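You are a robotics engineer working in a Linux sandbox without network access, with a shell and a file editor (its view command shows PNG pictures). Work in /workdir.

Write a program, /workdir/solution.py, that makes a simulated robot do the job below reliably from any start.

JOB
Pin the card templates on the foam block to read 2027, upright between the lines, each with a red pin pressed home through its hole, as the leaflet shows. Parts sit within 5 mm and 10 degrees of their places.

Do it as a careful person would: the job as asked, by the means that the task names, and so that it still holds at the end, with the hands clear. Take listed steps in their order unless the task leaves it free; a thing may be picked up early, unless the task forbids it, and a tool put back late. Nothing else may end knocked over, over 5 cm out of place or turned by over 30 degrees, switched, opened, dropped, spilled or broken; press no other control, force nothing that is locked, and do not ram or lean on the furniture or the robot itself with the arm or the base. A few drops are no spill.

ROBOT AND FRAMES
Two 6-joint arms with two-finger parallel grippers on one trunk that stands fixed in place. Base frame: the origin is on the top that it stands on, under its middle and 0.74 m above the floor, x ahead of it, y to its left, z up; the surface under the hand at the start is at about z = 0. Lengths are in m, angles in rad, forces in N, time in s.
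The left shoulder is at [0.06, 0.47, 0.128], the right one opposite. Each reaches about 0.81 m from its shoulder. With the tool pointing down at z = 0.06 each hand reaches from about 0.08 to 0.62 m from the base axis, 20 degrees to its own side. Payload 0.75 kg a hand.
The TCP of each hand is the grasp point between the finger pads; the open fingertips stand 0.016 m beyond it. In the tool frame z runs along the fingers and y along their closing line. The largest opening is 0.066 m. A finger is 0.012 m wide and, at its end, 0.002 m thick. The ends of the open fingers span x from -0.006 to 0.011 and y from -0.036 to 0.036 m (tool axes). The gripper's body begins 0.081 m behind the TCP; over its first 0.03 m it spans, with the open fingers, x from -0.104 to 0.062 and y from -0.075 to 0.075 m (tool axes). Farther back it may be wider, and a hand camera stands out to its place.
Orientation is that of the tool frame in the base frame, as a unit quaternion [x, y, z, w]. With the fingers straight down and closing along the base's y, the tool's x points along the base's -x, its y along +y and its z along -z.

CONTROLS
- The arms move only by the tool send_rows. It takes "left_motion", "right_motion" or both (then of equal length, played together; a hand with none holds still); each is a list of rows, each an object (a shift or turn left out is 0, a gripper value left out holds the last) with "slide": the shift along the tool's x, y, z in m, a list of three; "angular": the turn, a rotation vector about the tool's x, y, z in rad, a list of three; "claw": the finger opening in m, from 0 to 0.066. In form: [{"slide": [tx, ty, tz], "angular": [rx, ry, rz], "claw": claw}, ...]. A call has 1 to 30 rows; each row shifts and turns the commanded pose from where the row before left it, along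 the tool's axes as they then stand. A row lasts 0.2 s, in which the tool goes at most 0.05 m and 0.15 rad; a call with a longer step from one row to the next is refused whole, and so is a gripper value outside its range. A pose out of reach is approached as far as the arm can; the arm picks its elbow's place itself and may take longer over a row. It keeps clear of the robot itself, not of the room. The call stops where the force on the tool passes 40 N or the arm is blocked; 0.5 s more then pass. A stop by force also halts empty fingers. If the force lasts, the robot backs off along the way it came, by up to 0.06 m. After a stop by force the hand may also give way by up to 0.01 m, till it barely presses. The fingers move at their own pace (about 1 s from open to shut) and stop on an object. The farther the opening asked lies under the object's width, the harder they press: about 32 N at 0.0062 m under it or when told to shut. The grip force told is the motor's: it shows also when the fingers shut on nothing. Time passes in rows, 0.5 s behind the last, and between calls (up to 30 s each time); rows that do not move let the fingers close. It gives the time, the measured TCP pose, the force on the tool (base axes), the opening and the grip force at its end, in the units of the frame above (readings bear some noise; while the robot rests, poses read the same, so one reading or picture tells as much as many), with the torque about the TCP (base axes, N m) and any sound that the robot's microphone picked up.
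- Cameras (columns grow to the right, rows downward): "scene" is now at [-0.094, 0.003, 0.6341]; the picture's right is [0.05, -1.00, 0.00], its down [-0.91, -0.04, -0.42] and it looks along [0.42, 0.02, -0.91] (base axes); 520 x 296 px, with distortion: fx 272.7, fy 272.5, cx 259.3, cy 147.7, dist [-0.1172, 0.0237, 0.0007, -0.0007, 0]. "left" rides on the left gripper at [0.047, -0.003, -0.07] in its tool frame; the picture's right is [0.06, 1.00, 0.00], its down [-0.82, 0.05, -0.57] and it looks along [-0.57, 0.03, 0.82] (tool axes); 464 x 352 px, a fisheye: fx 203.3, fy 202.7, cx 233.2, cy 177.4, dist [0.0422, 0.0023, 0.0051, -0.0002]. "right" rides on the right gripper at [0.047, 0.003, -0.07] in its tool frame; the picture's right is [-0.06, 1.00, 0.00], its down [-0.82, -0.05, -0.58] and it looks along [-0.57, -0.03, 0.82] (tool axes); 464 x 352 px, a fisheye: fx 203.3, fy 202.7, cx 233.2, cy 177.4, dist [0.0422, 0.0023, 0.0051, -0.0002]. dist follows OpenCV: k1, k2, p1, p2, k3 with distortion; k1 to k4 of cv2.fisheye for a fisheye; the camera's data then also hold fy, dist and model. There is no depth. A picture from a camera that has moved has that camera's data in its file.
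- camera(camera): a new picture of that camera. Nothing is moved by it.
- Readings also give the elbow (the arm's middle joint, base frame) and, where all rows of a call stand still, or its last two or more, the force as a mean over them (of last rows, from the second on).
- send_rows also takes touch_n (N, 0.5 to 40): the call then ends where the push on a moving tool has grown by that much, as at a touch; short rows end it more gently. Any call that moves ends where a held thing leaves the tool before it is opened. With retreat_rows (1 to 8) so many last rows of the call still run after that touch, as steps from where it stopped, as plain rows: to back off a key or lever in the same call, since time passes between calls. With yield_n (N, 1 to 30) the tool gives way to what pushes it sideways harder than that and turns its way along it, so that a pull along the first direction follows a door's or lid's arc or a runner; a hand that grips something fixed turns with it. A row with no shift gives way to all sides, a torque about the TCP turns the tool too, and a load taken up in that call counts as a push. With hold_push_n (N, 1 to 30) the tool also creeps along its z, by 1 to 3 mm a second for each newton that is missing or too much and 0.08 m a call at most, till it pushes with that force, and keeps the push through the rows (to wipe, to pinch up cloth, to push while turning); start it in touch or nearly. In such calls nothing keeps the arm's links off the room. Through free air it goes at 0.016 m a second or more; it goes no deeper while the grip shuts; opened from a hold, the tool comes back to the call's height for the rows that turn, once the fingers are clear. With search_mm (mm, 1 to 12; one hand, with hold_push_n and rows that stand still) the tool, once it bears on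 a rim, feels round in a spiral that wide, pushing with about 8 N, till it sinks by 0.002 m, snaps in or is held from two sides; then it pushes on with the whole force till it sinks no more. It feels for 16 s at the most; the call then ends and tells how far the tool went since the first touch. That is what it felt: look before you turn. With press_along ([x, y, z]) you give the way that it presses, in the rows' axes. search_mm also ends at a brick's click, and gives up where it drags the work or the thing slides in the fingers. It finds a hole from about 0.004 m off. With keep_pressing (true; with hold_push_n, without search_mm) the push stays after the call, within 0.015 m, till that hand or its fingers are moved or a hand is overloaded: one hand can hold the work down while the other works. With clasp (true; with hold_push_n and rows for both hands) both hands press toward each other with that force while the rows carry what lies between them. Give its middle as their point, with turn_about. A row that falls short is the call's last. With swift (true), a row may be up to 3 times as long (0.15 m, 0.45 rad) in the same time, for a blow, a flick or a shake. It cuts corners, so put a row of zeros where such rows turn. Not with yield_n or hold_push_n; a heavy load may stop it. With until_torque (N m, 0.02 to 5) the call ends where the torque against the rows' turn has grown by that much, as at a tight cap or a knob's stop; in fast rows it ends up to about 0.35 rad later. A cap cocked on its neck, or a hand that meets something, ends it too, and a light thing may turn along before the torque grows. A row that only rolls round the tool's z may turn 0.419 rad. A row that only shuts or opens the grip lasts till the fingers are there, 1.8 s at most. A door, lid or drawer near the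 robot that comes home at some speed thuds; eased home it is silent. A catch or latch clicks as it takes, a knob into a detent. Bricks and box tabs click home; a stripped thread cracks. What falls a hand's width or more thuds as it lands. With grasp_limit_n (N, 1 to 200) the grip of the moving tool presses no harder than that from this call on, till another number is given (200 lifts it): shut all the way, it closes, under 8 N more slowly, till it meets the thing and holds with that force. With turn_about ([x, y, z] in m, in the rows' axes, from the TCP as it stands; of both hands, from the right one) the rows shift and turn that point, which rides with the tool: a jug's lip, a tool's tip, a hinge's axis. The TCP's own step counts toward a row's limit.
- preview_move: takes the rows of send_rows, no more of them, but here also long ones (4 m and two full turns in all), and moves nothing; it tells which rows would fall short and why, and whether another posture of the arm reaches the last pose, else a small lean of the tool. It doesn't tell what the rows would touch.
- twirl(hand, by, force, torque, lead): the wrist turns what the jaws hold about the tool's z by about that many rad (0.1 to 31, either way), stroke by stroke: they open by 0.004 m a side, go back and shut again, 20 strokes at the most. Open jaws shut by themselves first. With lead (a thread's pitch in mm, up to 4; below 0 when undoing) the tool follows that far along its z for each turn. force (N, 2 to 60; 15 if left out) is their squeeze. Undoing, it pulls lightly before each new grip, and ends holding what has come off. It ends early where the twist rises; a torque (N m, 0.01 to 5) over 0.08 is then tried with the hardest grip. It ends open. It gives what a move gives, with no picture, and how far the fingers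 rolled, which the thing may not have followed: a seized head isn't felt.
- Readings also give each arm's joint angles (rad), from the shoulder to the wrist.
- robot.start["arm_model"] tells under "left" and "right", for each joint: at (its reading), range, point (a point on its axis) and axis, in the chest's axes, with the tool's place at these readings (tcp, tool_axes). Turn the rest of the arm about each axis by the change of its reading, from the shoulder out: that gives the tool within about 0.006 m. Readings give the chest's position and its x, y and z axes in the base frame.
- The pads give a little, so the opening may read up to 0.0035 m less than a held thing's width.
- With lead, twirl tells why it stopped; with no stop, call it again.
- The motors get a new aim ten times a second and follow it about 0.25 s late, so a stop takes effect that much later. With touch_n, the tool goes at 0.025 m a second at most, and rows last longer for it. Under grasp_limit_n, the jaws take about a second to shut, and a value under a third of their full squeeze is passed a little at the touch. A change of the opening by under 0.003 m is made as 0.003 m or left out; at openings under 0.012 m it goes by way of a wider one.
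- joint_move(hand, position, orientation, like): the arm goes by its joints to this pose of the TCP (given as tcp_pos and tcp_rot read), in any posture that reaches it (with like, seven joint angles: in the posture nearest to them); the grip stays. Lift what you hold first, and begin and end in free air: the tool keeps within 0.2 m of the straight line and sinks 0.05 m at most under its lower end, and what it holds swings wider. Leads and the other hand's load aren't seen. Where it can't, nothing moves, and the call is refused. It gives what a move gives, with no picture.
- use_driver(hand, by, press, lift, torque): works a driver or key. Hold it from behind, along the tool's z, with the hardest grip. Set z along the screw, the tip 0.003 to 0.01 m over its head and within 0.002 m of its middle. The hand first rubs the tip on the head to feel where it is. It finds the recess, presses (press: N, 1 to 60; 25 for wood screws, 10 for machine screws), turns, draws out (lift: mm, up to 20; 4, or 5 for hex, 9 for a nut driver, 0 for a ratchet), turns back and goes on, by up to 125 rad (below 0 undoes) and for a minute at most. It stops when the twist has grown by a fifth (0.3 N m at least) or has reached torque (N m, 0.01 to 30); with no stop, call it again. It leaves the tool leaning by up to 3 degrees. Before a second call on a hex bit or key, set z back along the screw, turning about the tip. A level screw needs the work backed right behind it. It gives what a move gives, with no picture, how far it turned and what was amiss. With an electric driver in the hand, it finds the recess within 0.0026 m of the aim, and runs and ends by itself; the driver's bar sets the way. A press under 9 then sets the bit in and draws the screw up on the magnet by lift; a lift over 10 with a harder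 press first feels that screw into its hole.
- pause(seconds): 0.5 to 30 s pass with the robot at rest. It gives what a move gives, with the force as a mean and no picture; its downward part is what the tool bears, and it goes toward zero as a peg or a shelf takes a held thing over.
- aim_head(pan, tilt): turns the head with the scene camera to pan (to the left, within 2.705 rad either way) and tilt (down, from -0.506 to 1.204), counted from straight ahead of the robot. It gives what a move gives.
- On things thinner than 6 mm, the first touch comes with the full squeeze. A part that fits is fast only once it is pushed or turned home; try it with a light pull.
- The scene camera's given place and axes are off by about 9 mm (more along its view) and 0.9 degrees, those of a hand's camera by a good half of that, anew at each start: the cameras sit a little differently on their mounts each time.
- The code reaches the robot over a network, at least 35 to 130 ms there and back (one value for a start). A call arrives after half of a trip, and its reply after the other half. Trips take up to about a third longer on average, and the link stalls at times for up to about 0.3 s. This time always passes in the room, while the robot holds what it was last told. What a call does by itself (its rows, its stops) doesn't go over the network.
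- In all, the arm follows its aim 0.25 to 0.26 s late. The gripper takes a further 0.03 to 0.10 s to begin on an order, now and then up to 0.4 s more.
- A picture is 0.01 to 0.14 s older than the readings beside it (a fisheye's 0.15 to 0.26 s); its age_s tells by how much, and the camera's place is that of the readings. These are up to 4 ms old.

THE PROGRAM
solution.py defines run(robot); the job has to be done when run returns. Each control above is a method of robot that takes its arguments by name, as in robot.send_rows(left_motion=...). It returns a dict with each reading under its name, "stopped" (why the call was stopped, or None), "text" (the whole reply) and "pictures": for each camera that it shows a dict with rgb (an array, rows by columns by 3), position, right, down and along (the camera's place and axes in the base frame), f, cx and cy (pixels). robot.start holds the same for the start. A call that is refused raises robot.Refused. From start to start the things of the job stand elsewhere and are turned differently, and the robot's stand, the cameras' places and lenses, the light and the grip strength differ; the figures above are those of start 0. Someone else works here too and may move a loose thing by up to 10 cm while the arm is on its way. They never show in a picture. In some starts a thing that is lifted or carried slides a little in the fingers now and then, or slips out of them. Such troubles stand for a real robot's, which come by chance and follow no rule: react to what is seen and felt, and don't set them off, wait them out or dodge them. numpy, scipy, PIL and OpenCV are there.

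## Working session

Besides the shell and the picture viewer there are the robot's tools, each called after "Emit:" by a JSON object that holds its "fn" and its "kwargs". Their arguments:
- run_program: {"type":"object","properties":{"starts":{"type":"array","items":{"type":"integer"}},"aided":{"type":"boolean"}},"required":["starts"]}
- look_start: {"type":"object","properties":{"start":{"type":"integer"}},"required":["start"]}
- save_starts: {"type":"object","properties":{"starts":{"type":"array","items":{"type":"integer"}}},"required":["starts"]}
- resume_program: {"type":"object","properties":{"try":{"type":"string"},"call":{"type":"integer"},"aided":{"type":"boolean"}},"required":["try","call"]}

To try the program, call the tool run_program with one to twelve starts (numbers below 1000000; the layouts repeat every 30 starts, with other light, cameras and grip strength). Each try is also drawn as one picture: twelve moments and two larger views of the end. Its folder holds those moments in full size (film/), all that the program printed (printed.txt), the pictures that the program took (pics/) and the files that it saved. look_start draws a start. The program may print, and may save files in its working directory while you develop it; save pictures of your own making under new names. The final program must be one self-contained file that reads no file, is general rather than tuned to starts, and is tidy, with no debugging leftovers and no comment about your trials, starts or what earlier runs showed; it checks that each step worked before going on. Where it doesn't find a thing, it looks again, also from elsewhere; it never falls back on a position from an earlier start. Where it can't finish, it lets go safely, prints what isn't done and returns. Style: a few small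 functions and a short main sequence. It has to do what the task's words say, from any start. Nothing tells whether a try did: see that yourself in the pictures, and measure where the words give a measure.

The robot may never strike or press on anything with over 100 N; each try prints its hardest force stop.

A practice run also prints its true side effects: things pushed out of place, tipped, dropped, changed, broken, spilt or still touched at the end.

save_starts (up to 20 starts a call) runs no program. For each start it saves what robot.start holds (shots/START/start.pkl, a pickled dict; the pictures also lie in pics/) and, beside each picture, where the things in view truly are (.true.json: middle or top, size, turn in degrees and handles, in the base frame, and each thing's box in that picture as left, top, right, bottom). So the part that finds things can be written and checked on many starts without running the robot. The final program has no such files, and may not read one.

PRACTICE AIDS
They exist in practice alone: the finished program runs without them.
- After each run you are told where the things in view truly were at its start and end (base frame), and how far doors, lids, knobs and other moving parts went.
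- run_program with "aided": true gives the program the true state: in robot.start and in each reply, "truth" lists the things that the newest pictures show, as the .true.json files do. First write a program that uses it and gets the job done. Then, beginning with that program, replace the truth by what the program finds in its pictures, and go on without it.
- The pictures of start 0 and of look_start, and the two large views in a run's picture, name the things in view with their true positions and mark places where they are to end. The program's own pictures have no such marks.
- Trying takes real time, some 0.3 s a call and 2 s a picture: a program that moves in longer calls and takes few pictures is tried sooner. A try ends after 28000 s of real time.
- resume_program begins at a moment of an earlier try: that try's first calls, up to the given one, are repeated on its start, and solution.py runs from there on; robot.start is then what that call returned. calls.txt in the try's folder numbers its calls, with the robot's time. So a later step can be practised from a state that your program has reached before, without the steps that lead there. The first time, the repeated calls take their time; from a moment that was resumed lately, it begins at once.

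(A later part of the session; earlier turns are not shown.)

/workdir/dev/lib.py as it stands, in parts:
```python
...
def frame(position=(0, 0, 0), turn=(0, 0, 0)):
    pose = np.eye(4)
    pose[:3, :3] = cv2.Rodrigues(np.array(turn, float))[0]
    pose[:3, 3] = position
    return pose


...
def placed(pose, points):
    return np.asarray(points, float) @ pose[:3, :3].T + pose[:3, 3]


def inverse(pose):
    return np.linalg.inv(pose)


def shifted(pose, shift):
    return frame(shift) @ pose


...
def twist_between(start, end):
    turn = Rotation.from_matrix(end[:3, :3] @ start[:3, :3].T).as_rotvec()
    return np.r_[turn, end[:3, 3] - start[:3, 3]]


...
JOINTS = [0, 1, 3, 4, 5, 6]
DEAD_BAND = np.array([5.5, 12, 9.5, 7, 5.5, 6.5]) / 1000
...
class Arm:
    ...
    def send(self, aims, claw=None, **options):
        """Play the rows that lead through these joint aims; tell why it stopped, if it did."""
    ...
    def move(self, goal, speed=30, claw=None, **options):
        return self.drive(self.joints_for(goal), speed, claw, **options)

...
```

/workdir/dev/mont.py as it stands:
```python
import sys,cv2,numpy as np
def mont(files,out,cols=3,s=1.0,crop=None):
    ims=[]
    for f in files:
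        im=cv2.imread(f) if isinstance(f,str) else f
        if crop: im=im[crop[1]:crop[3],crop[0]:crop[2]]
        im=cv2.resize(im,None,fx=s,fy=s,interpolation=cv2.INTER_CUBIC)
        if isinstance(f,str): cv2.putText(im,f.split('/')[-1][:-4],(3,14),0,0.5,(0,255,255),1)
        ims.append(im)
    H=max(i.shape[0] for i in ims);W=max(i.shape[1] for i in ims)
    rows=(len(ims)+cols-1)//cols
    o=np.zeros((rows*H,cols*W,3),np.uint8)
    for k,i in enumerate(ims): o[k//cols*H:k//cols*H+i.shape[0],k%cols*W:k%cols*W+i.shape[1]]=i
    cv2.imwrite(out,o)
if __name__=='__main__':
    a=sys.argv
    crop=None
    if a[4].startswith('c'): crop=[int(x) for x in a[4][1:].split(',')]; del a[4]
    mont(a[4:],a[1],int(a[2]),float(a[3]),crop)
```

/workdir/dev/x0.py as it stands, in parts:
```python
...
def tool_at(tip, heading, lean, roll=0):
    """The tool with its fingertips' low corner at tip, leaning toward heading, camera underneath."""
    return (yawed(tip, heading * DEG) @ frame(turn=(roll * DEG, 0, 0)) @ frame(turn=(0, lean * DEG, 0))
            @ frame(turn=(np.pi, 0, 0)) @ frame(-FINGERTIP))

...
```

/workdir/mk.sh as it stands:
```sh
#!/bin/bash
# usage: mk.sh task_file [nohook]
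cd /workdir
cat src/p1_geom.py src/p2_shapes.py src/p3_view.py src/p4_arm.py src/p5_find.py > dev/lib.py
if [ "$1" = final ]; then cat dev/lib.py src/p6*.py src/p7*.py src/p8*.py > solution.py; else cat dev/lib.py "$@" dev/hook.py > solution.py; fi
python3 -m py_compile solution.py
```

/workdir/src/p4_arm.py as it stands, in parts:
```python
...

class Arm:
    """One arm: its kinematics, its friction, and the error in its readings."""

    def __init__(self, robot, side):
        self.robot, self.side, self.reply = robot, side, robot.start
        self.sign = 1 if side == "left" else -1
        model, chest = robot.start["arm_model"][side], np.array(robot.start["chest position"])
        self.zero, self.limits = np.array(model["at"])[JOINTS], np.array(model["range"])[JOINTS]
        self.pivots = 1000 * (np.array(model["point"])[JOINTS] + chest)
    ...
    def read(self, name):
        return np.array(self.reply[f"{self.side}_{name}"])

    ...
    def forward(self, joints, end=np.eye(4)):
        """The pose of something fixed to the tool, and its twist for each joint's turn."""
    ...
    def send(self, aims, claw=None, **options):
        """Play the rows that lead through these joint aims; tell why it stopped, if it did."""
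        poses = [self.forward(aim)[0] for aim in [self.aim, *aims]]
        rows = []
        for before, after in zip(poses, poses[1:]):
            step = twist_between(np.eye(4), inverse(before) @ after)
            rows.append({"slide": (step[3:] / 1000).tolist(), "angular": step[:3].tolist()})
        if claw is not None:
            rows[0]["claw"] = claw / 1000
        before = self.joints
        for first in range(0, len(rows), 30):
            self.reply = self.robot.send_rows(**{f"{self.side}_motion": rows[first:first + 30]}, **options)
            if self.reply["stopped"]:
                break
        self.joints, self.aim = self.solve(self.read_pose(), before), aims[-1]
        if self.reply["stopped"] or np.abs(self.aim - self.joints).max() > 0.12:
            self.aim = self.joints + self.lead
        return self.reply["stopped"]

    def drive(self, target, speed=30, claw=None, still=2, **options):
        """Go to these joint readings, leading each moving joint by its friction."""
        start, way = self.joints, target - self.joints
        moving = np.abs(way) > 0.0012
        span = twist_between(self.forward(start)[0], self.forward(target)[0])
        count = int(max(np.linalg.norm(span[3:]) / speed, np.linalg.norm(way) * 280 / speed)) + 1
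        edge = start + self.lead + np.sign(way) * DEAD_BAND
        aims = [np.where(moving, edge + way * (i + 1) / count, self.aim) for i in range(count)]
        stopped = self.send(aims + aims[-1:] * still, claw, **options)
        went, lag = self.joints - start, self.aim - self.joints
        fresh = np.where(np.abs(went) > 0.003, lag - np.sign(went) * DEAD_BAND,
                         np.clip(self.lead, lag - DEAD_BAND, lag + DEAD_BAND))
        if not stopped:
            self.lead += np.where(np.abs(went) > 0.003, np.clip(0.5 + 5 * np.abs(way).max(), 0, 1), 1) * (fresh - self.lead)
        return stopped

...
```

Emit:
{"fn": "run_program", "kwargs": {"starts": [1], "aided": true}}

```text
start 1: the program crashed; ended at 3 s after 2 calls; force stops 0; side effects: none; picture: runs/012_start1/film.png
truly, at the start (base frame, m): punched card two middle [0.245, 0.182, 0.019], turned -90.0 degrees; punched card nought middle [0.141, 0.182, 0.019], turned -90.0 degrees; punched card two middle [0.141, 0.258, 0.019], turned -90.0 degrees; punched card seven middle [0.245, 0.258, 0.019], turned -90.0 degrees; red push pin middle [0.153, -0.186, 0.029], turned -90.0 degrees; red push pin middle [0.153, -0.214, 0.029], turned -90.0 degrees; red push pin middle [0.153, -0.242, 0.029], turned -90.0 degrees; red push pin middle [0.153, -0.27, 0.029], turned -90.0 degrees; template leaflet middle [0.465, 0.002, 0.133], turned -93.0 degrees; template work board middle [0.193, 0.0, 0.014], turned -90.0 degrees; ruled foam block middle [0.131, 0.0, 0.032], turned -90.0 degrees
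truly, at the end (base frame, m): punched card two middle [0.245, 0.182, 0.019], turned -90.0 degrees; punched card nought middle [0.141, 0.182, 0.019], turned -90.0 degrees; punched card two middle [0.141, 0.258, 0.019], turned -90.0 degrees; punched card seven middle [0.245, 0.258, 0.019], turned -90.0 degrees; red push pin middle [0.153, -0.186, 0.029], turned -90.0 degrees; red push pin middle [0.153, -0.214, 0.029], turned -90.0 degrees; red push pin middle [0.153, -0.242, 0.029], turned -90.0 degrees; red push pin middle [0.153, -0.27, 0.029], turned -90.0 degrees; template leaflet middle [0.465, 0.002, 0.133], turned -93.0 degrees; template work board middle [0.193, 0.0, 0.014], turned -90.0 degrees; ruled foam block middle [0.131, 0.0, 0.032], turned -90.0 degrees
cpu 0 views 0
Traceback (most recent call last):
  File "solution.py", line 648, in run
    try: _run(Spy(robot))
         ~~~~^^^^^^^^^^^^
  File "solution.py", line 558, in run
    left, right, scene, foam = begin(robot); arm = left
                               ~~~~~^^^^^^^
  File "solution.py", line 550, in begin
    arm.move(shifted(arm.pose, (-80, 230 * arm.sign, 0)), speed=40); park(arm)
                                                                     ~~~~^^^^^
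  File "solution.py", line 526, in park
    arm.move(tool_at((250, 340 * arm.sign, 170), 0, 0), speed=40, claw=66)
    ~~~~~~~~^^^^^^^^^^^^^^^^^^^^^^^^^^^^^^^^^^^^^^^^^^^^^^^^^^^^^^^^^^^^^^
  File "solution.py", line 464, in move
    return self.drive(self.joints_for(goal), speed, claw, **options)
           ~~~~~~~~~~^^^^^^^^^^^^^^^^^^^^^^^^^^^^^^^^^^^^^^^^^^^^^^^
  File "solution.py", line 455, in drive
    stopped = self.send(aims + aims[-1:] * still, claw, **options)
  File "solution.py", line 439, in send
    self.reply = self.robot.send_rows(**{f"{self.side}_motion": rows[first:first + 30]}, **options)
                 ~~~~~~~~~~~~~~~~~~~~^^^^^^^^^^^^^^^^^^^^^^^^^^^^^^^^^^^^^^^^^^^^^^^^^^^^^^^^^^^^^^
  File "solution.py", line 631, in call
    r=getattr(s.r,name)(**k); s.n+=1
Refused: row 1 steps farther than a row can; nothing moved
```

```bash
cd /workdir; python3 - <<'E'
s=open('src/p4_arm.py').read()
old=s[s.index("        poses = [self.forward(aim)[0] for aim in [self.aim"):s.index("        if claw is not None:")]
s=s.replace(old,'''        poses = [self.forward(aim)[0] for aim in [self.aim, *aims]]
        rows = [row for start, end in zip(poses, poses[1:]) for row in rows_between(start, end)]
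''')
s=s.replace('''class Arm:''','''def rows_between(start, end):
    """The fewest rows that lead from one pose to the other."""
    step = twist_between(np.eye(4), inverse(start) @ end)
    count = int(max(np.linalg.norm(step[:3]) / 0.145, np.linalg.norm(step[3:]) / 48)) + 1
    turn, shift = step[:3] / count, step[3:] / count / 1000
    return [{"slide": placed(frame(turn=-i * turn), shift).tolist(), "angular": turn.tolist()}
            for i in range(count)]


class Arm:''').replace("* 280 / speed","* 320 / speed")
open('src/p4_arm.py','w').write(s)
E
./mk.sh dev/x0.py dev/x1.py
```

```text
(no output)
```

Emit:
{"fn": "run_program", "kwargs": {"starts": [1], "aided": true}}

```text
start 1: the program ran to its end; ended at 194 s after 158 calls; force stops 0; side effects: none; picture: runs/013_start1/film.png
truly, at the start (base frame, m): punched card two middle [0.245, 0.182, 0.019], turned -90.0 degrees; punched card nought middle [0.141, 0.182, 0.019], turned -90.0 degrees; punched card two middle [0.141, 0.258, 0.019], turned -90.0 degrees; punched card seven middle [0.245, 0.258, 0.019], turned -90.0 degrees; red push pin middle [0.153, -0.186, 0.029], turned -90.0 degrees; red push pin middle [0.153, -0.214, 0.029], turned -90.0 degrees; red push pin middle [0.153, -0.242, 0.029], turned -90.0 degrees; red push pin middle [0.153, -0.27, 0.029], turned -90.0 degrees; template leaflet middle [0.465, 0.002, 0.133], turned -93.0 degrees; template work board middle [0.193, 0.0, 0.014], turned -90.0 degrees; ruled foam block middle [0.131, 0.0, 0.032], turned -90.0 degrees
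truly, at the end (base frame, m): punched card two middle [0.133, -0.031, 0.054], turned -91.0 degrees; punched card nought middle [0.131, 0.03, 0.054], turned -89.0 degrees; punched card two middle [0.132, 0.093, 0.054], turned -90.0 degrees; punched card seven middle [0.135, -0.09, 0.054], turned -90.0 degrees; red push pin middle [0.153, -0.186, 0.029], turned -90.0 degrees; red push pin middle [0.153, -0.214, 0.029], turned -90.0 degrees; red push pin middle [0.153, -0.242, 0.029], turned -90.0 degrees; red push pin middle [0.153, -0.27, 0.029], turned -90.0 degrees; template work board middle [0.193, 0.0, 0.014], turned -90.0 degrees; ruled foam block middle [0.131, 0.0, 0.032], turned -90.0 degrees; template leaflet middle [0.465, 0.002, 0.133], turned -93.0 degrees
 -8.1  3.4 13.  -5.  -4.4] #120
 card at (1.3 1.4 2.6 | 0.7 -0.1 -0.3)
  v24 Foam m=0.53 (128.8 -4.6 53.0 | 0.0 0.0 0.1) cam [0.1 0.1 0.1] [ 0.1  0.3 -0.2]
  v24 2 m=0.99 (130.7 -34.7 53.0 | -0.0 0.0 -0.5) cam [-0.  -0.1  0. ] [-0.1  0.   0.1]
 RESULT (1.9 1.4 -0.0 | -0.0 0.0 -0.6)
     true punched card two [133. -31.  54.] -91.0 0
     true punched card nought [131.  30.  54.] -89.0 0
     true punched card two [132.  93.  54.] -90.0 0
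     true punched card seven [245. 258.  19.] -90.0 0
CARD 7 room 126.1578304786842 -5.064637013028498
  v25 7 m=1.00 (241.5 255.4 18.0 | -0.0 0.0 0.2) cam [-0.   0.1 -0.4] [-1.4 -2.1 -0.8]
  settle 0 calls [ 0.3 -0.2  0.6] [0.2 0.  0.2] lead [ 0.8 -3.6 -2.  -9.1  1.8  5.4] #128
  v26 7 m=0.89 (241.5 255.5 18.0 | -0.0 -0.0 0.4) cam [ 0.2  0.  -0.4] [ 0.5 -1.5 -0.1]
  settle 1 calls [ 0.4 -0.2 -0. ] [-0.3  0.   0.4] lead [ -0.2  -2.   -4.3 -17.    3.5  10.3] #131
  v27 7 m=0.72 (241.6 255.5 18.0 | -0.0 0.0 0.2) cam [-0.1  0.   0.1] [-0.2  0.1  0. ]
 miss [0.2 0.  0.1]
  settle 6 calls [-1.2  1.  -2.2] [ 0.5  0.5 -0.9] lead [  2.1  -0.   -1.5 -11.9  -3.9  14.6] #138
 grip 13.100000000000001 8.0
  v28 7 m=0.62 (241.7 255.0 34.9 | -1.8 0.4 0.1) cam [0. 0. 0.] [0. 0. 0.]
 grip 13.100000000000001 8.7
     true punched card two [133. -31.  54.] -91.0 0
     true punched card nought [131.  30.  54.] -89.0 0
     true punched card two [132.  93.  54.] -90.0 0
     true punched card seven [245. 258.  36.] -90.0 0
 inhand shift (-0.8 -0.4 -0.1 | -1.6 0.6 -0.0)
  v29 Foam m=0.55 (128.8 -4.6 53.0 | 0.0 0.0 0.1) cam [-0.   0.5  0.9] [ 6.4 -8.4 -0.4]
  v29 7 m=0.57 (138.0 -108.0 72.8 | -0.4 0.5 0.9) cam [0. 0. 0.] [0. 0. 0.]
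 inhand shift (-0.1 -0.2 -0.4 | 0.0 -0.3 -0.5)
  v30 Foam m=0.54 (128.8 -4.6 53.0 | 0.0 0.0 0.1) cam [ 0.2  0.2 -0.1] [0.6 0.5 0. ]
  v30 7 m=0.57 (133.6 -103.5 67.9 | 0.3 0.5 0.7) cam [0. 0. 0.] [0. 0. 0.]
 inhand shift (0.0 -0.1 -0.1 | 0.2 -0.2 0.1)
  settle 6 calls [ 4.2 -3.6 11.1] [0.3 0.5 0.6] lead [ 23.9 -11.8  66.5  19.1 -69.9 -30.7] #153
 card at (4.2 -3.9 15.4 | 0.3 0.5 0.6)
  v31 Foam m=0.49 (128.8 -4.6 53.0 | 0.0 0.0 0.1) cam [ 0.2  0.1 -0.1] [ 0.1  0.9 -0.3]
  v31 7 m=0.90 (132.8 -100.6 52.9 | 0.0 0.1 0.7) cam [-0.1 -0.4  0. ] [-0.6  0.3  0.5]
 RESULT (3.9 -1.5 -0.1 | 0.0 0.1 0.6)
     true punched card two [133. -31.  54.] -91.0 0
     true punched card nought [131.  30.  54.] -89.0 0
     true punched card two [132.  93.  54.] -90.0 0
     true punched card seven [135. -90.  54.] -90.0 0
cpu 2 views 32
```

```bash
cd /workdir; cat $(ls -d runs/* | tail -1)/printed.txt | cut -c1-200 | head -70
```

```text
  v0 Foam m=0.88 (128.8 -4.6 53.0 | 0.0 0.0 0.1) cam [-0.2 -0.5  0. ] [-3.   0.5  5. ]
     true ruled foam block [131.   0.  32.] -90.0 0
  v3 Fingers m=1.00 (165.1 91.7 134.2 | 179.8 9.0 -1.0) cam [0. 0. 0.] [0. 0. 0.]
mount [ 6.6  5.1 -7.2] [ 0.3 -0.  -0.4]
  v1 Foam m=0.52 (128.8 -4.6 53.0 | 0.0 0.0 0.1) cam [1.4 2.1 0.5] [ 2.5  2.  -1.1]
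err [-0.4  0.1  0.   1.4  1.9  0.1] [ 4.4 -2.1  0.7]
CARD 2 room 81.69632878372553 31.99748249156525
  v4 2 m=1.00 (139.5 253.1 18.0 | -0.0 0.0 0.2) cam [ 0.1 -0.4 -0.1] [ 0.7 -0.8  1.3]
  settle 6 calls [ 0.3 -0.3  1.4] [ 0.4  0.4 -0.1] lead [-2.4  0.8  0.2 -0.3  6.2 -1.1] #18
  v5 2 m=0.99 (139.5 253.2 18.0 | -0.0 0.0 0.2) cam [0.  0.1 0. ] [ 0.1 -0.4 -0.4]
  settle 6 calls [-0.7  0.5 -0.9] [ 1.1 -0.1 -0.6] lead [-0.5 -3.1  1.6  7.3  5.2 -6.6] #26
  v6 2 m=0.96 (139.5 253.1 18.0 | -0.0 -0.0 0.2) cam [ 0.   0.1 -0. ] [-0.2  0.2 -0.3]
 miss [-1.1  0.4 -1.1]
  settle 3 calls [ 0.4  0.9 -0.1] [ 0.7  0.1 -0.1] lead [-1.  -0.5  1.4  8.1  2.  -5. ] #30
 grip 43.2 4.4
  v7 2 m=0.88 (140.2 252.1 34.5 | 0.1 -0.1 0.1) cam [0. 0. 0.] [0. 0. 0.]
 grip 43.2 4.3
     true punched card two [245. 182.  19.] -90.0 0
     true punched card nought [141. 182.  19.] -90.0 0
     true punched card two [142. 257.  36.] -90.0 0
     true punched card seven [245. 258.  19.] -90.0 0
 inhand shift (-0.5 0.7 0.5 | 0.4 0.1 0.0)
  v8 Foam m=0.50 (128.8 -4.6 53.0 | 0.0 0.0 0.1) cam [-0.1  0.1 -0.1] [ 0.4  0.9 -0. ]
  v8 2 m=0.91 (129.8 89.2 72.0 | -0.7 -1.0 -2.8) cam [0. 0. 0.] [0. 0. 0.]
 inhand shift (0.1 0.6 -0.1 | -0.2 -1.0 -2.9)
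  v9 Foam m=0.44 (128.8 -4.6 53.0 | 0.0 0.0 0.1) cam [-0.1  0.1  0. ] [-0.3 -0.1 -0.3]
  v9 2 m=0.85 (128.9 90.0 60.9 | -0.2 0.2 0.3) cam [0. 0. 0.] [0. 0. 0.]
 inhand shift (0.0 -0.0 0.1 | -0.0 -0.1 -0.0)
  settle 2 calls [ 0.1  0.2 -0.8] [0.4 0.4 0.5] lead [ 1.2 -7.1 -0.4  5.8  7.7 -4.8] #41
 card at (0.1 0.1 3.8 | 0.4 0.4 0.5)
  v10 Foam m=0.59 (128.8 -4.6 53.0 | 0.0 0.0 0.1) cam [ 0.   0.1 -0. ] [ 0.   0.1 -0.2]
  v10 2 m=1.00 (129.1 90.0 53.0 | 0.0 0.0 0.4) cam [ 0.1 -0.1 -0. ] [ 0.1 -0.2  0.4]
 RESULT (0.5 0.1 -0.0 | 0.0 0.0 0.3)
     true punched card two [245. 182.  19.] -90.0 0
     true punched card nought [141. 182.  19.] -90.0 0
     true punched card two [131.  94.  54.] -90.0 0
     true punched card seven [245. 258.  19.] -90.0 0
CARD 0 room 60.94491333189511 15.285933268731302
  v11 0 m=1.00 (138.3 177.8 18.0 | -0.0 -0.0 -0.2) cam [0.1 0.1 0. ] [-0.2  0.1  0. ]
  settle 2 calls [ 0.1 -0.4  0.8] [-0.3 -0.1  0.1] lead [-0.8  3.4 -7.1  3.1 12.3 -1.9] #51
  v12 0 m=0.99 (138.3 177.9 18.0 | -0.0 0.0 -0.4) cam [ 0.1 -0.   0.1] [-0.  -0.2 -0.1]
  settle 6 calls [-0.3  1.3 -2.5] [0.4 0.3 0.2] lead [-0.5  2.6 -4.2  1.9  6.7 -0.7] #59
  v13 0 m=0.98 (138.4 178.0 18.0 | -0.0 -0.0 -0.4) cam [0.  0.1 0. ] [-0.1 -0.2  0.3]
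 miss [-0.4  1.  -2.1]
  settle 6 calls [ 0.  -0.6  2. ] [-0.1  0.3 -0.3] lead [ 1.9  0.5 -0.1  9.9  0.5  1. ] #66
 grip 44.5 6.7
  v14 0 m=0.99 (139.0 177.9 34.0 | -0.3 -0.1 -0.3) cam [0. 0. 0.] [0. 0. 0.]
 grip 44.5 6.3
     true punched card two [245. 182.  19.] -90.0 0
     true punched card nought [141. 182.  35.] -90.0 0
     true punched card two [132.  94.  54.] -90.0 0
     true punched card seven [245. 258.  19.] -90.0 0
 inhand shift (0.4 -0.6 0.3 | -0.0 0.5 -0.4)
  v15 Foam m=0.56 (128.8 -4.6 53.0 | 0.0 0.0 0.1) cam [-0.2 -0.2 -0.1] [0.4 0.4 0.5]
  v15 0 m=0.99 (130.7 27.0 71.5 | -0.4 0.3 0.1) cam [0. 0. 0.] [0. 0. 0.]
 inhand shift (-0.0 -0.0 -0.1 | 0.0 0.4 -0.1)
  v16 Foam m=0.58 (128.8 -4.6 53.0 | 0.0 0.0 0.1) cam [0.  0.  0.2] [0.3 0.4 0.1]
  v16 0 m=0.97 (130.9 27.5 60.7 | -0.1 -0.9 -0.6) cam [0. 0. 0.] [0. 0. 0.]
 inhand shift (0.1 0.0 -0.0 | 0.1 -0.4 -0.0)
  settle 2 calls [-0.2 -0.3  0.2] [-0.1  0.5  0.5] lead [-0.3 -5.4 -0.6  8.8  6.9 -3.9] #77
 card at (-0.3 -0.3 2.0 | -0.1 0.5 0.5)
  v17 Foam m=0.65 (128.8 -4.6 53.0 | 0.0 0.0 0.1) cam [ 0.   0.  -0.1] [-0.3 -0.2 -0.1]
  v17 0 m=1.00 (128.3 26.9 53.0 | -0.0 -0.0 1.2) cam [ 0.  0. -0.] [ 0. -0.  0.]
 RESULT (-0.4 0.0 -0.0 | -0.0 -0.0 1.2)
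     true punched card two [245. 182.  19.] -90.0 0
     true punched card nought [131.  31.  54.] -89.0 0
     true punched card two [132.  94.  54.] -90.0 0
     true punched card seven [245. 258.  19.] -90.0 0
CARD 2 room 120.80792870614276 26.548210127533324
  v18 2 m=0.99 (242.3 177.9 18.0 | -0.0 0.0 -0.1) cam [ 0.  -0.  -0.1] [-0.7 -0.8  0.1]
```

```bash
cd /workdir; R=runs/013_start1; python3 - <<'E'
import pickle,numpy as np
L=pickle.load(open('/workdir/runs/013_start1/log.pkl','rb'))
for i,l in enumerate(L):
    if i>9: print(i,l['reply'].get('clock'),[(t['name'][13:16],[round(x*1000,1) for x in t['centre'][:2]],t['yaw']) for t in l['truth'] if 'card' in t['name'] and t['centre'][2]>0.05 and t['centre'][2]<0.055])
E
python3 dev/mont.py v/a.png 3 0.75 c64,60,864,560 $R/v00{6,9}.jpg $R/v0{16,27,28,31}.jpg
```

```text
10 62.6 [('two', [131.0, 94.0], -90.0)]
11 67.5 [('two', [131.0, 94.0], -90.0)]
12 71.0 [('two', [131.0, 94.0], -90.0)]
13 78.5 [('two', [131.0, 93.0], -90.0)]
14 88.2 [('two', [132.0, 94.0], -90.0)]
15 94.6 [('two', [132.0, 94.0], -90.0)]
16 96.1 [('two', [132.0, 94.0], -90.0)]
17 101.2 [('nou', [131.0, 31.0], -89.0), ('two', [132.0, 94.0], -90.0)]
18 106.4 [('nou', [131.0, 31.0], -89.0), ('two', [132.0, 94.0], -90.0)]
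19 113.8 [('nou', [131.0, 31.0], -89.0), ('two', [132.0, 94.0], -90.0)]
20 120.4 [('nou', [131.0, 31.0], -89.0), ('two', [132.0, 94.0], -90.0)]
21 129.7 [('nou', [131.0, 31.0], -89.0), ('two', [132.0, 94.0], -90.0)]
22 136.8 [('nou', [131.0, 31.0], -89.0), ('two', [132.0, 94.0], -90.0)]
23 138.3 [('nou', [131.0, 31.0], -89.0), ('two', [132.0, 94.0], -90.0)]
24 147.5 [('two', [133.0, -31.0], -91.0), ('nou', [131.0, 30.0], -89.0), ('two', [132.0, 93.0], -90.0)]
25 155.0 [('two', [133.0, -31.0], -91.0), ('nou', [131.0, 30.0], -89.0), ('two', [132.0, 93.0], -90.0)]
26 156.9 [('two', [133.0, -31.0], -91.0), ('nou', [131.0, 30.0], -89.0), ('two', [132.0, 93.0], -90.0)]
27 160.1 [('two', [133.0, -31.0], -91.0), ('nou', [131.0, 30.0], -89.0), ('two', [132.0, 93.0], -90.0)]
28 170.3 [('two', [133.0, -31.0], -91.0), ('nou', [131.0, 30.0], -89.0), ('two', [132.0, 93.0], -90.0)]
29 179.0 [('two', [133.0, -31.0], -91.0), ('nou', [131.0, 30.0], -89.0), ('two', [132.0, 93.0], -90.0)]
30 180.1 [('two', [133.0, -31.0], -91.0), ('nou', [131.0, 30.0], -89.0), ('two', [132.0, 93.0], -90.0)]
31 187.1 [('two', [133.0, -31.0], -91.0), ('nou', [131.0, 30.0], -89.0), ('two', [132.0, 93.0], -90.0), ('sev', [135.0, -90.0], -90.0)]
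```

View /workdir/v/a.png

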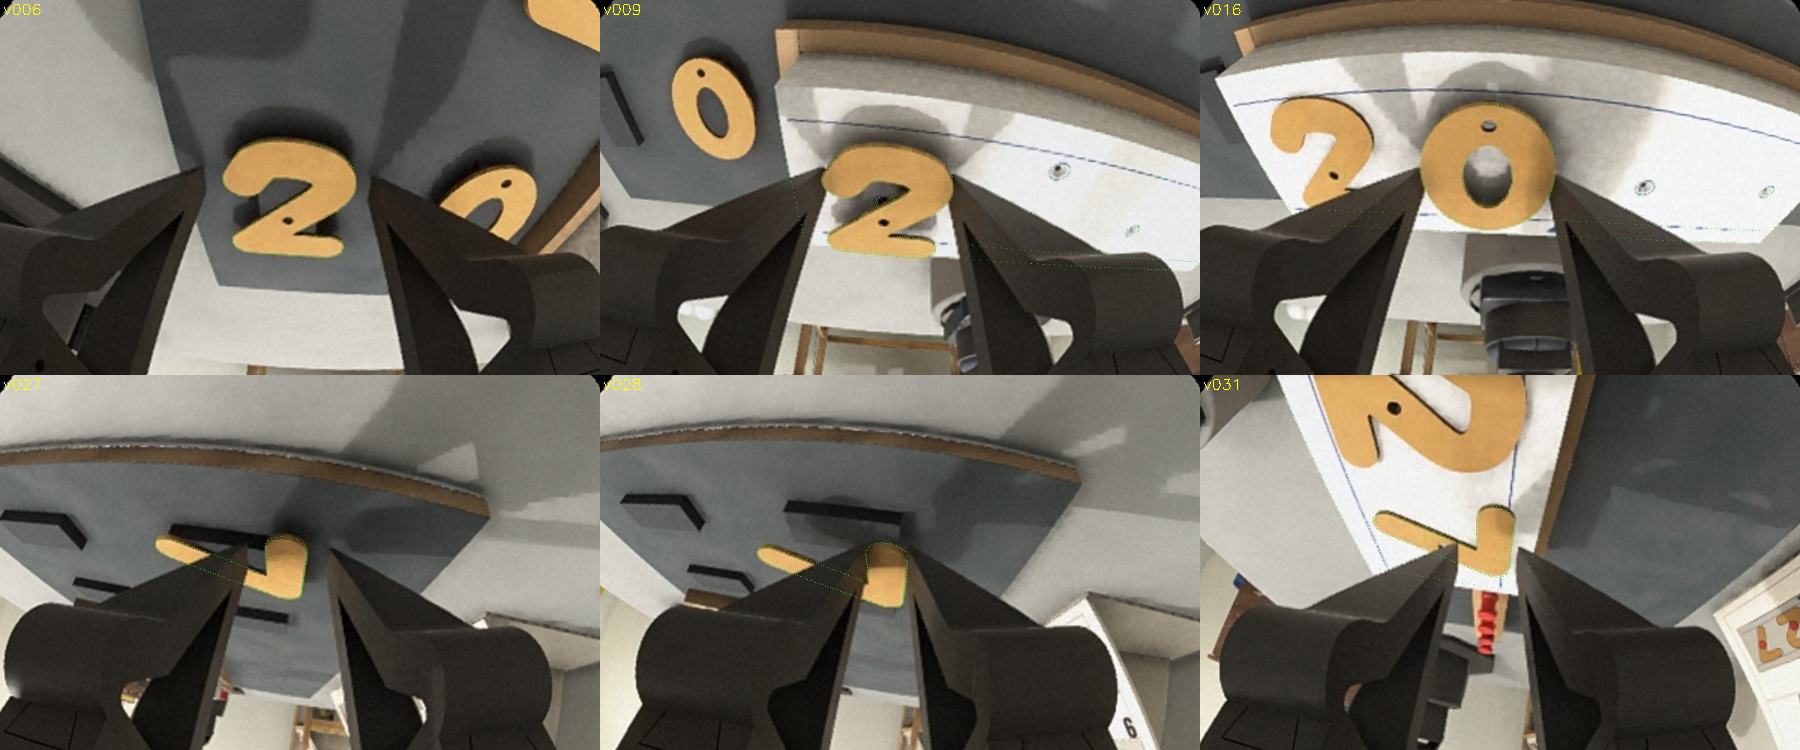

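```bash
cd /workdir; R=runs/013_start1; ls $R | head -20; sed -n 143,156p $R/calls.txt | cut -c1-260; python3 - <<'E'
import pickle,numpy as np
L=pickle.load(open('/workdir/runs/013_start1/log.pkl','rb'))
for i in (28,29,30,31): r=L[i]['reply']; print(r['left_tcp_pos'],r['left_ft_force'],r['left_joint angles'],r['left_elbow'],(L[i]['state']['aim']-L[i]['state']['joints']).round(3))
print(r['text'])
E
```

```text
calls.txt
film
film.png
log.pkl
pics
printed.txt
solution.py
v000.jpg
v001.jpg
v003.jpg
v004.jpg
v005.jpg
v006.jpg
v007.jpg
v008.jpg
v009.jpg
v010.jpg
v011.jpg
v012.jpg
v013.jpg
143 177.2 s send_rows
144 179.0 s send_rows
145 179.1 s camera
146 180.1 s send_rows
147 180.2 s camera
148 181.2 s send_rows
149 182.0 s send_rows
150 182.8 s send_rows
151 183.6 s send_rows
152 184.3 s send_rows
153 185.1 s send_rows
154 186.3 s send_rows
155 187.1 s send_rows
156 187.2 s camera
[0.2677, 0.2777, 0.0472] [-0.4, -0.2, -3.1] [0.412, -0.105, 0.0, 2.456, 0.721, 0.784, -1.669] [0.085, 0.4591, 0.4329] [-0.001 -0.004 -0.009 -0.017 -0.004  0.02 ]
[0.1589, -0.0842, 0.0911] [0.5, -1.5, 2.4] [1.33, 0.464, 0.0, 1.466, 0.278, 0.737, -0.386] [0.1048, 0.288, 0.3697] [ 0.005  0.012 -0.004  0.015 -0.002  0.002]
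[0.1543, -0.0803, 0.0866] [1.9, -6.7, -0.5] [1.337, 0.457, 0.0, 1.494, 0.278, 0.719, -0.386] [0.103, 0.289, 0.3711] [ 0.023 -0.021  0.036  0.017 -0.034 -0.014]
[0.1535, -0.0795, 0.0872] [0.6, -2.9, -1.1] [1.337, 0.454, 0.0, 1.496, 0.278, 0.721, -0.387] [0.103, 0.29, 0.371] [ 0.024 -0.052  0.016 -0.007  0.002  0.003]
clock: 187.1
left_tcp_pos: [0.1535, -0.0795, 0.0872]
left_tcp_rot: [0.679, 0.688, -0.206, 0.153]
left_ft_force: [0.6, -2.9, -1.1]
left_moment: [-0.04, 0.01, 0.06]
left_opening: 0.0202
left_grasp_force: 0.0
left_joint angles: [1.337, 0.454, 0.0, 1.496, 0.278, 0.721, -0.387]
left_elbow: [0.103, 0.29, 0.371]
left hand out of reach, approached as far as the arm can: row 1 (row 1: the arm would meet the robot's body; short by 0.015 m and 0.017 rad)
right_tcp_pos: [0.2402, -0.3378, 0.1821]
right_tcp_rot: [1.0, 0.005, -0.013, 0.005]
right_ft_force: [-0.3, -0.3, 0.6]
right_moment: [0.01, 0.04, -0.05]
right_opening: 0.0659
right_grasp_force: 0.0
right_joint angles: [0.627, -0.419, 0.0, 2.14, 0.005, 1.449, -2.527]
right_elbow: [0.0051, -0.5099, 0.4261]
left joints allow a turn about the tool's z of: [0.0, -3.316]
chest position: [-0.0001, 0.0, 0.128]
chest axes: [[1.0, 0.0, 0.0], [0.0, 1.0, 0.0], [0.0, 0.0, 1.0]]
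head pan, tilt: [-0.002, 1.049]
```

View /workdir/runs/013_start1/film.png

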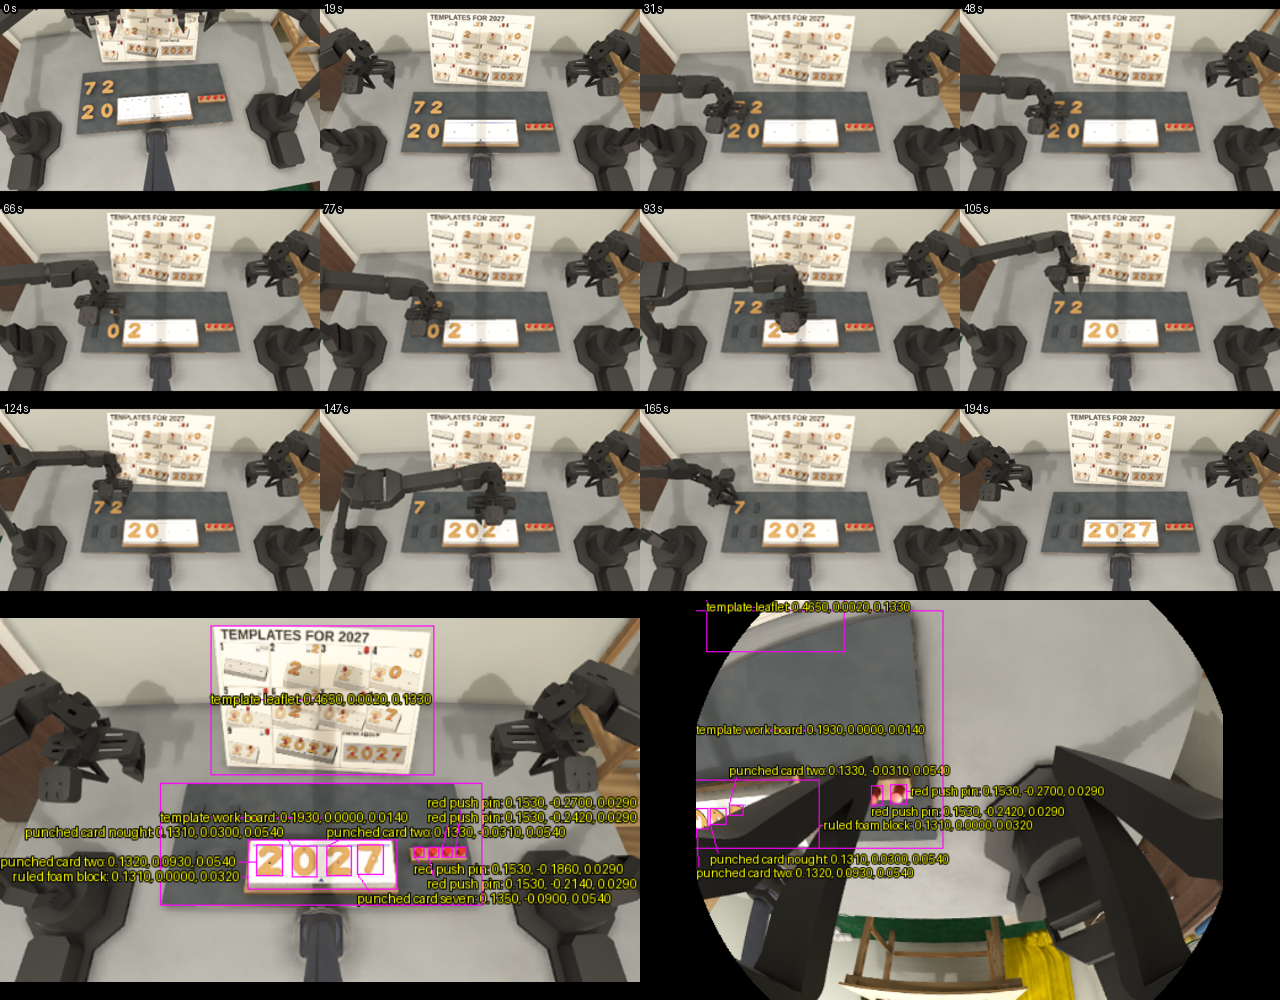

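```bash
cd /workdir; cat > dev/x2.py <<'E'
def run(robot):
    left, right = Arm(robot, 'left'), Arm(robot, 'right'); arm=right
    left.move(shifted(left.pose, (-80, 230, 0)), speed=40)
    arm.move(tool_at((135,30,110),-45,30))
    rng=np.random.default_rng(1); D=[]; s=np.ones(6); q0=arm.joints.copy()
    for i in range(220):
        flip=(rng.random(6)<0.2)|((arm.joints-q0)*s>0.03); s=np.where(flip,-s,s)
        step=s*(rng.choice([0,0,1,2,3,4,6,9],6)/1000+flip*DEAD_BAND*rng.uniform(1,2.2,6))
        a0=arm.aim.copy(); j0=arm.read('joint angles')[JOINTS]; v0=arm.joints
        still=int(rng.choice([0,1,3]))
        arm.send([a0+step]*(1+still))
        D.append((a0,arm.aim.copy(),v0,arm.joints,j0,arm.read('joint angles')[JOINTS],still))
    pickle.dump(D,open('D.pkl','wb'))
E
./mk.sh dev/x0.py dev/x2.py
```

```text
(no output)
```

Emit:
{"fn": "run_program", "kwargs": {"starts": [1], "aided": true}}

```text
start 1: the program ran to its end; ended at 241 s after 222 calls; force stops 0; side effects: none; picture: runs/014_start1/film.png
truly, at the start (base frame, m): punched card two middle [0.245, 0.182, 0.019], turned -90.0 degrees; punched card nought middle [0.141, 0.182, 0.019], turned -90.0 degrees; punched card two middle [0.141, 0.258, 0.019], turned -90.0 degrees; punched card seven middle [0.245, 0.258, 0.019], turned -90.0 degrees; red push pin middle [0.153, -0.186, 0.029], turned -90.0 degrees; red push pin middle [0.153, -0.214, 0.029], turned -90.0 degrees; red push pin middle [0.153, -0.242, 0.029], turned -90.0 degrees; red push pin middle [0.153, -0.27, 0.029], turned -90.0 degrees; template leaflet middle [0.465, 0.002, 0.133], turned -93.0 degrees; template work board middle [0.193, 0.0, 0.014], turned -90.0 degrees; ruled foam block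 middle [0.131, 0.0, 0.032], turned -90.0 degrees
truly, at the end (base frame, m): punched card two middle [0.245, 0.182, 0.019], turned -90.0 degrees; punched card nought middle [0.141, 0.182, 0.019], turned -90.0 degrees; punched card two middle [0.141, 0.258, 0.019], turned -90.0 degrees; punched card seven middle [0.245, 0.258, 0.019], turned -90.0 degrees; red push pin middle [0.153, -0.186, 0.029], turned -90.0 degrees; red push pin middle [0.153, -0.214, 0.029], turned -90.0 degrees; red push pin middle [0.153, -0.242, 0.029], turned -90.0 degrees; red push pin middle [0.153, -0.27, 0.029], turned -90.0 degrees; ruled foam block middle [0.131, 0.0, 0.032], turned -90.0 degrees; template work board middle [0.193, 0.0, 0.014], turned -90.0 degrees; template leaflet middle [0.465, 0.002, 0.133], turned -93.0 degrees
cpu 1 views 0
```

```bash
cd /workdir; python3 -c "import matplotlib; print(matplotlib.__version__)"; cat > dev/plot.py <<'E'
import numpy as np, cv2
def panel(series,xr,yr,title='',W=600,H=400,line=False,grid=5):
    im=np.full((H,W,3),255,np.uint8); f=lambda x,y:(int((x-xr[0])/(xr[1]-xr[0])*W),int(H-(y-yr[0])/(yr[1]-yr[0])*H))
    gx,gy=grid if isinstance(grid,tuple) else (grid,grid)
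    for x in np.arange(np.ceil(xr[0]/gx)*gx,xr[1],gx): cv2.line(im,f(x,yr[0]),f(x,yr[1]),(120,)*3 if abs(x)<1e-9 else (225,)*3)
    for y in np.arange(np.ceil(yr[0]/gy)*gy,yr[1],gy): cv2.line(im,f(xr[0],y),f(xr[1],y),(120,)*3 if abs(y)<1e-9 else (225,)*3)
    for (X,Y),c in zip(series,[(0,0,220),(0,150,0),(220,0,0),(0,0,0),(200,0,200),(0,160,200)]):
        P=[f(x,y) for x,y in zip(X,Y)]
        for p in P: cv2.circle(im,p,2,c,-1)
        if line: cv2.polylines(im,[np.array(P)],False,c)
    cv2.putText(im,title,(5,15),0,0.5,(0,0,0)); cv2.rectangle(im,(0,0),(W-1,H-1),(0,0,0)); return im
E
python3 - <<'E'
import pickle,numpy as np,sys,glob; sys.path.insert(0,'dev')
from plot import panel; from mont import mont
D=pickle.load(open(sorted(glob.glob('runs/*'))[-1]+'/D.pkl','rb'))
a0,a1,v0,v1,j0,j1,st=[np.array(x) for x in zip(*D)]
off=np.median(v1-j1,0); print(off*1000,np.std(v1-j1,0)*1000)
mont([panel([((a1-j0-off)[st==s,j]*1000,(j1-j0)[st==s,j]*1000) for s in(0,1,3)],(-35,35),(-20,20),'joint %d'%j) for j in range(6)],'v/a.png',3,1)
E
```

```text
[-0.3328843   0.0629264  -0.24963317  0.0898554   0.01658692 -0.06727807] [0.68135097 0.86834245 1.17665445 1.13646298 1.36034433 1.40312005]Traceback (most recent call last):
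  File "<string>", line 1, in <module>
    import matplotlib; print(matplotlib.__version__)
    ^^^^^^^^^^^^^^^^^
ModuleNotFoundError: No module named 'matplotlib'
```

View /workdir/v/a.png

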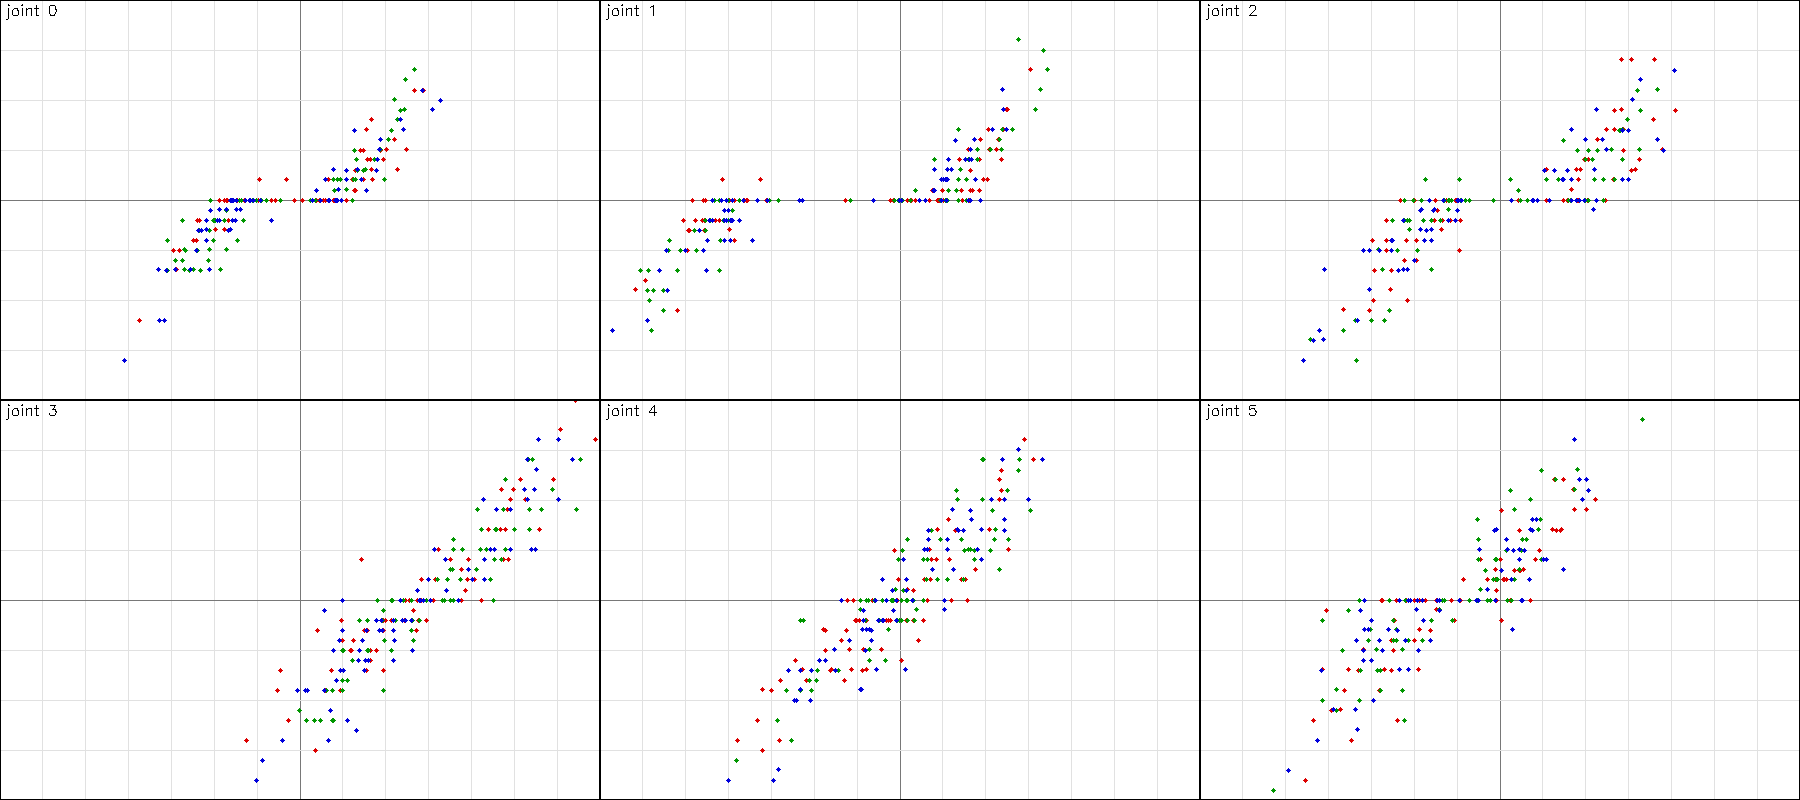

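```bash
cd /workdir; python3 - <<'E'
import pickle,numpy as np,sys,glob; sys.path.insert(0,'dev')
from plot import panel; from mont import mont
np.set_printoptions(precision=2,suppress=True,linewidth=200)
D=pickle.load(open('runs/014_start1/D.pkl','rb'))
a0,a1,v0,v1,j0,j1,st=[np.array(x)*1000 for x in zip(*D)]
n=np.arange(len(a0))
mont([panel([(n[:70],(a1-a1[0])[:70,j]),(n[:70],(v1-a1[0])[:70,j]),(n[:70],(j1-a1[0])[:70,j])],(0,70),(-60,60),'joint %d'%j,W=900,H=450,line=True,grid=(10,5)) for j in range(6)],'v/a.png',2,1)
lag=a1-v1; d=v1-v0; res=np.full_like(lag,np.nan)
for j in range(6):
    o=[]
    for s in(1,-1):
        m=s*d[:,j]>2.5; res[m,j]=lag[m,j]-lag[m,j].mean(); o+=[lag[m,j].mean(),lag[m,j].std()]
    print(j,np.array(o),'auto',np.nanmean(res[1:,j]*res[:-1,j])/np.nanvar(res[:,j]))
print(np.array([[np.nanmean(res[:,i]*res[:,j])/np.nanstd(res[:,i])/np.nanstd(res[:,j]) for i in range(6)] for j in range(6)]))
E
```

```text
0 [ 3.4   1.8  -6.83  1.88] auto 0.2746140605496043
1 [  3.88   1.93 -18.9    2.57] auto 0.4441695754501106
2 [ 6.47  3.32 -5.43  3.7 ] auto 0.23426829105470062
3 [15.51  3.43 12.99  2.88] auto 0.08734729196593521
4 [ 0.37  3.46 -1.01  3.77] auto 0.1893423700951362
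5 [-3.69  3.32 -7.28  3.71] auto -0.04408169290508779
[[ 1.    0.51 -0.25 -0.72 -0.03  0.59]
 [ 0.51  1.   -0.75 -0.21  0.45  0.07]
 [-0.25 -0.75  1.    0.37 -0.4  -0.16]
 [-0.72 -0.21  0.37  1.   -0.29 -0.69]
 [-0.03  0.45 -0.4  -0.29  1.    0.01]
 [ 0.59  0.07 -0.16 -0.69  0.01  1.  ]]
```

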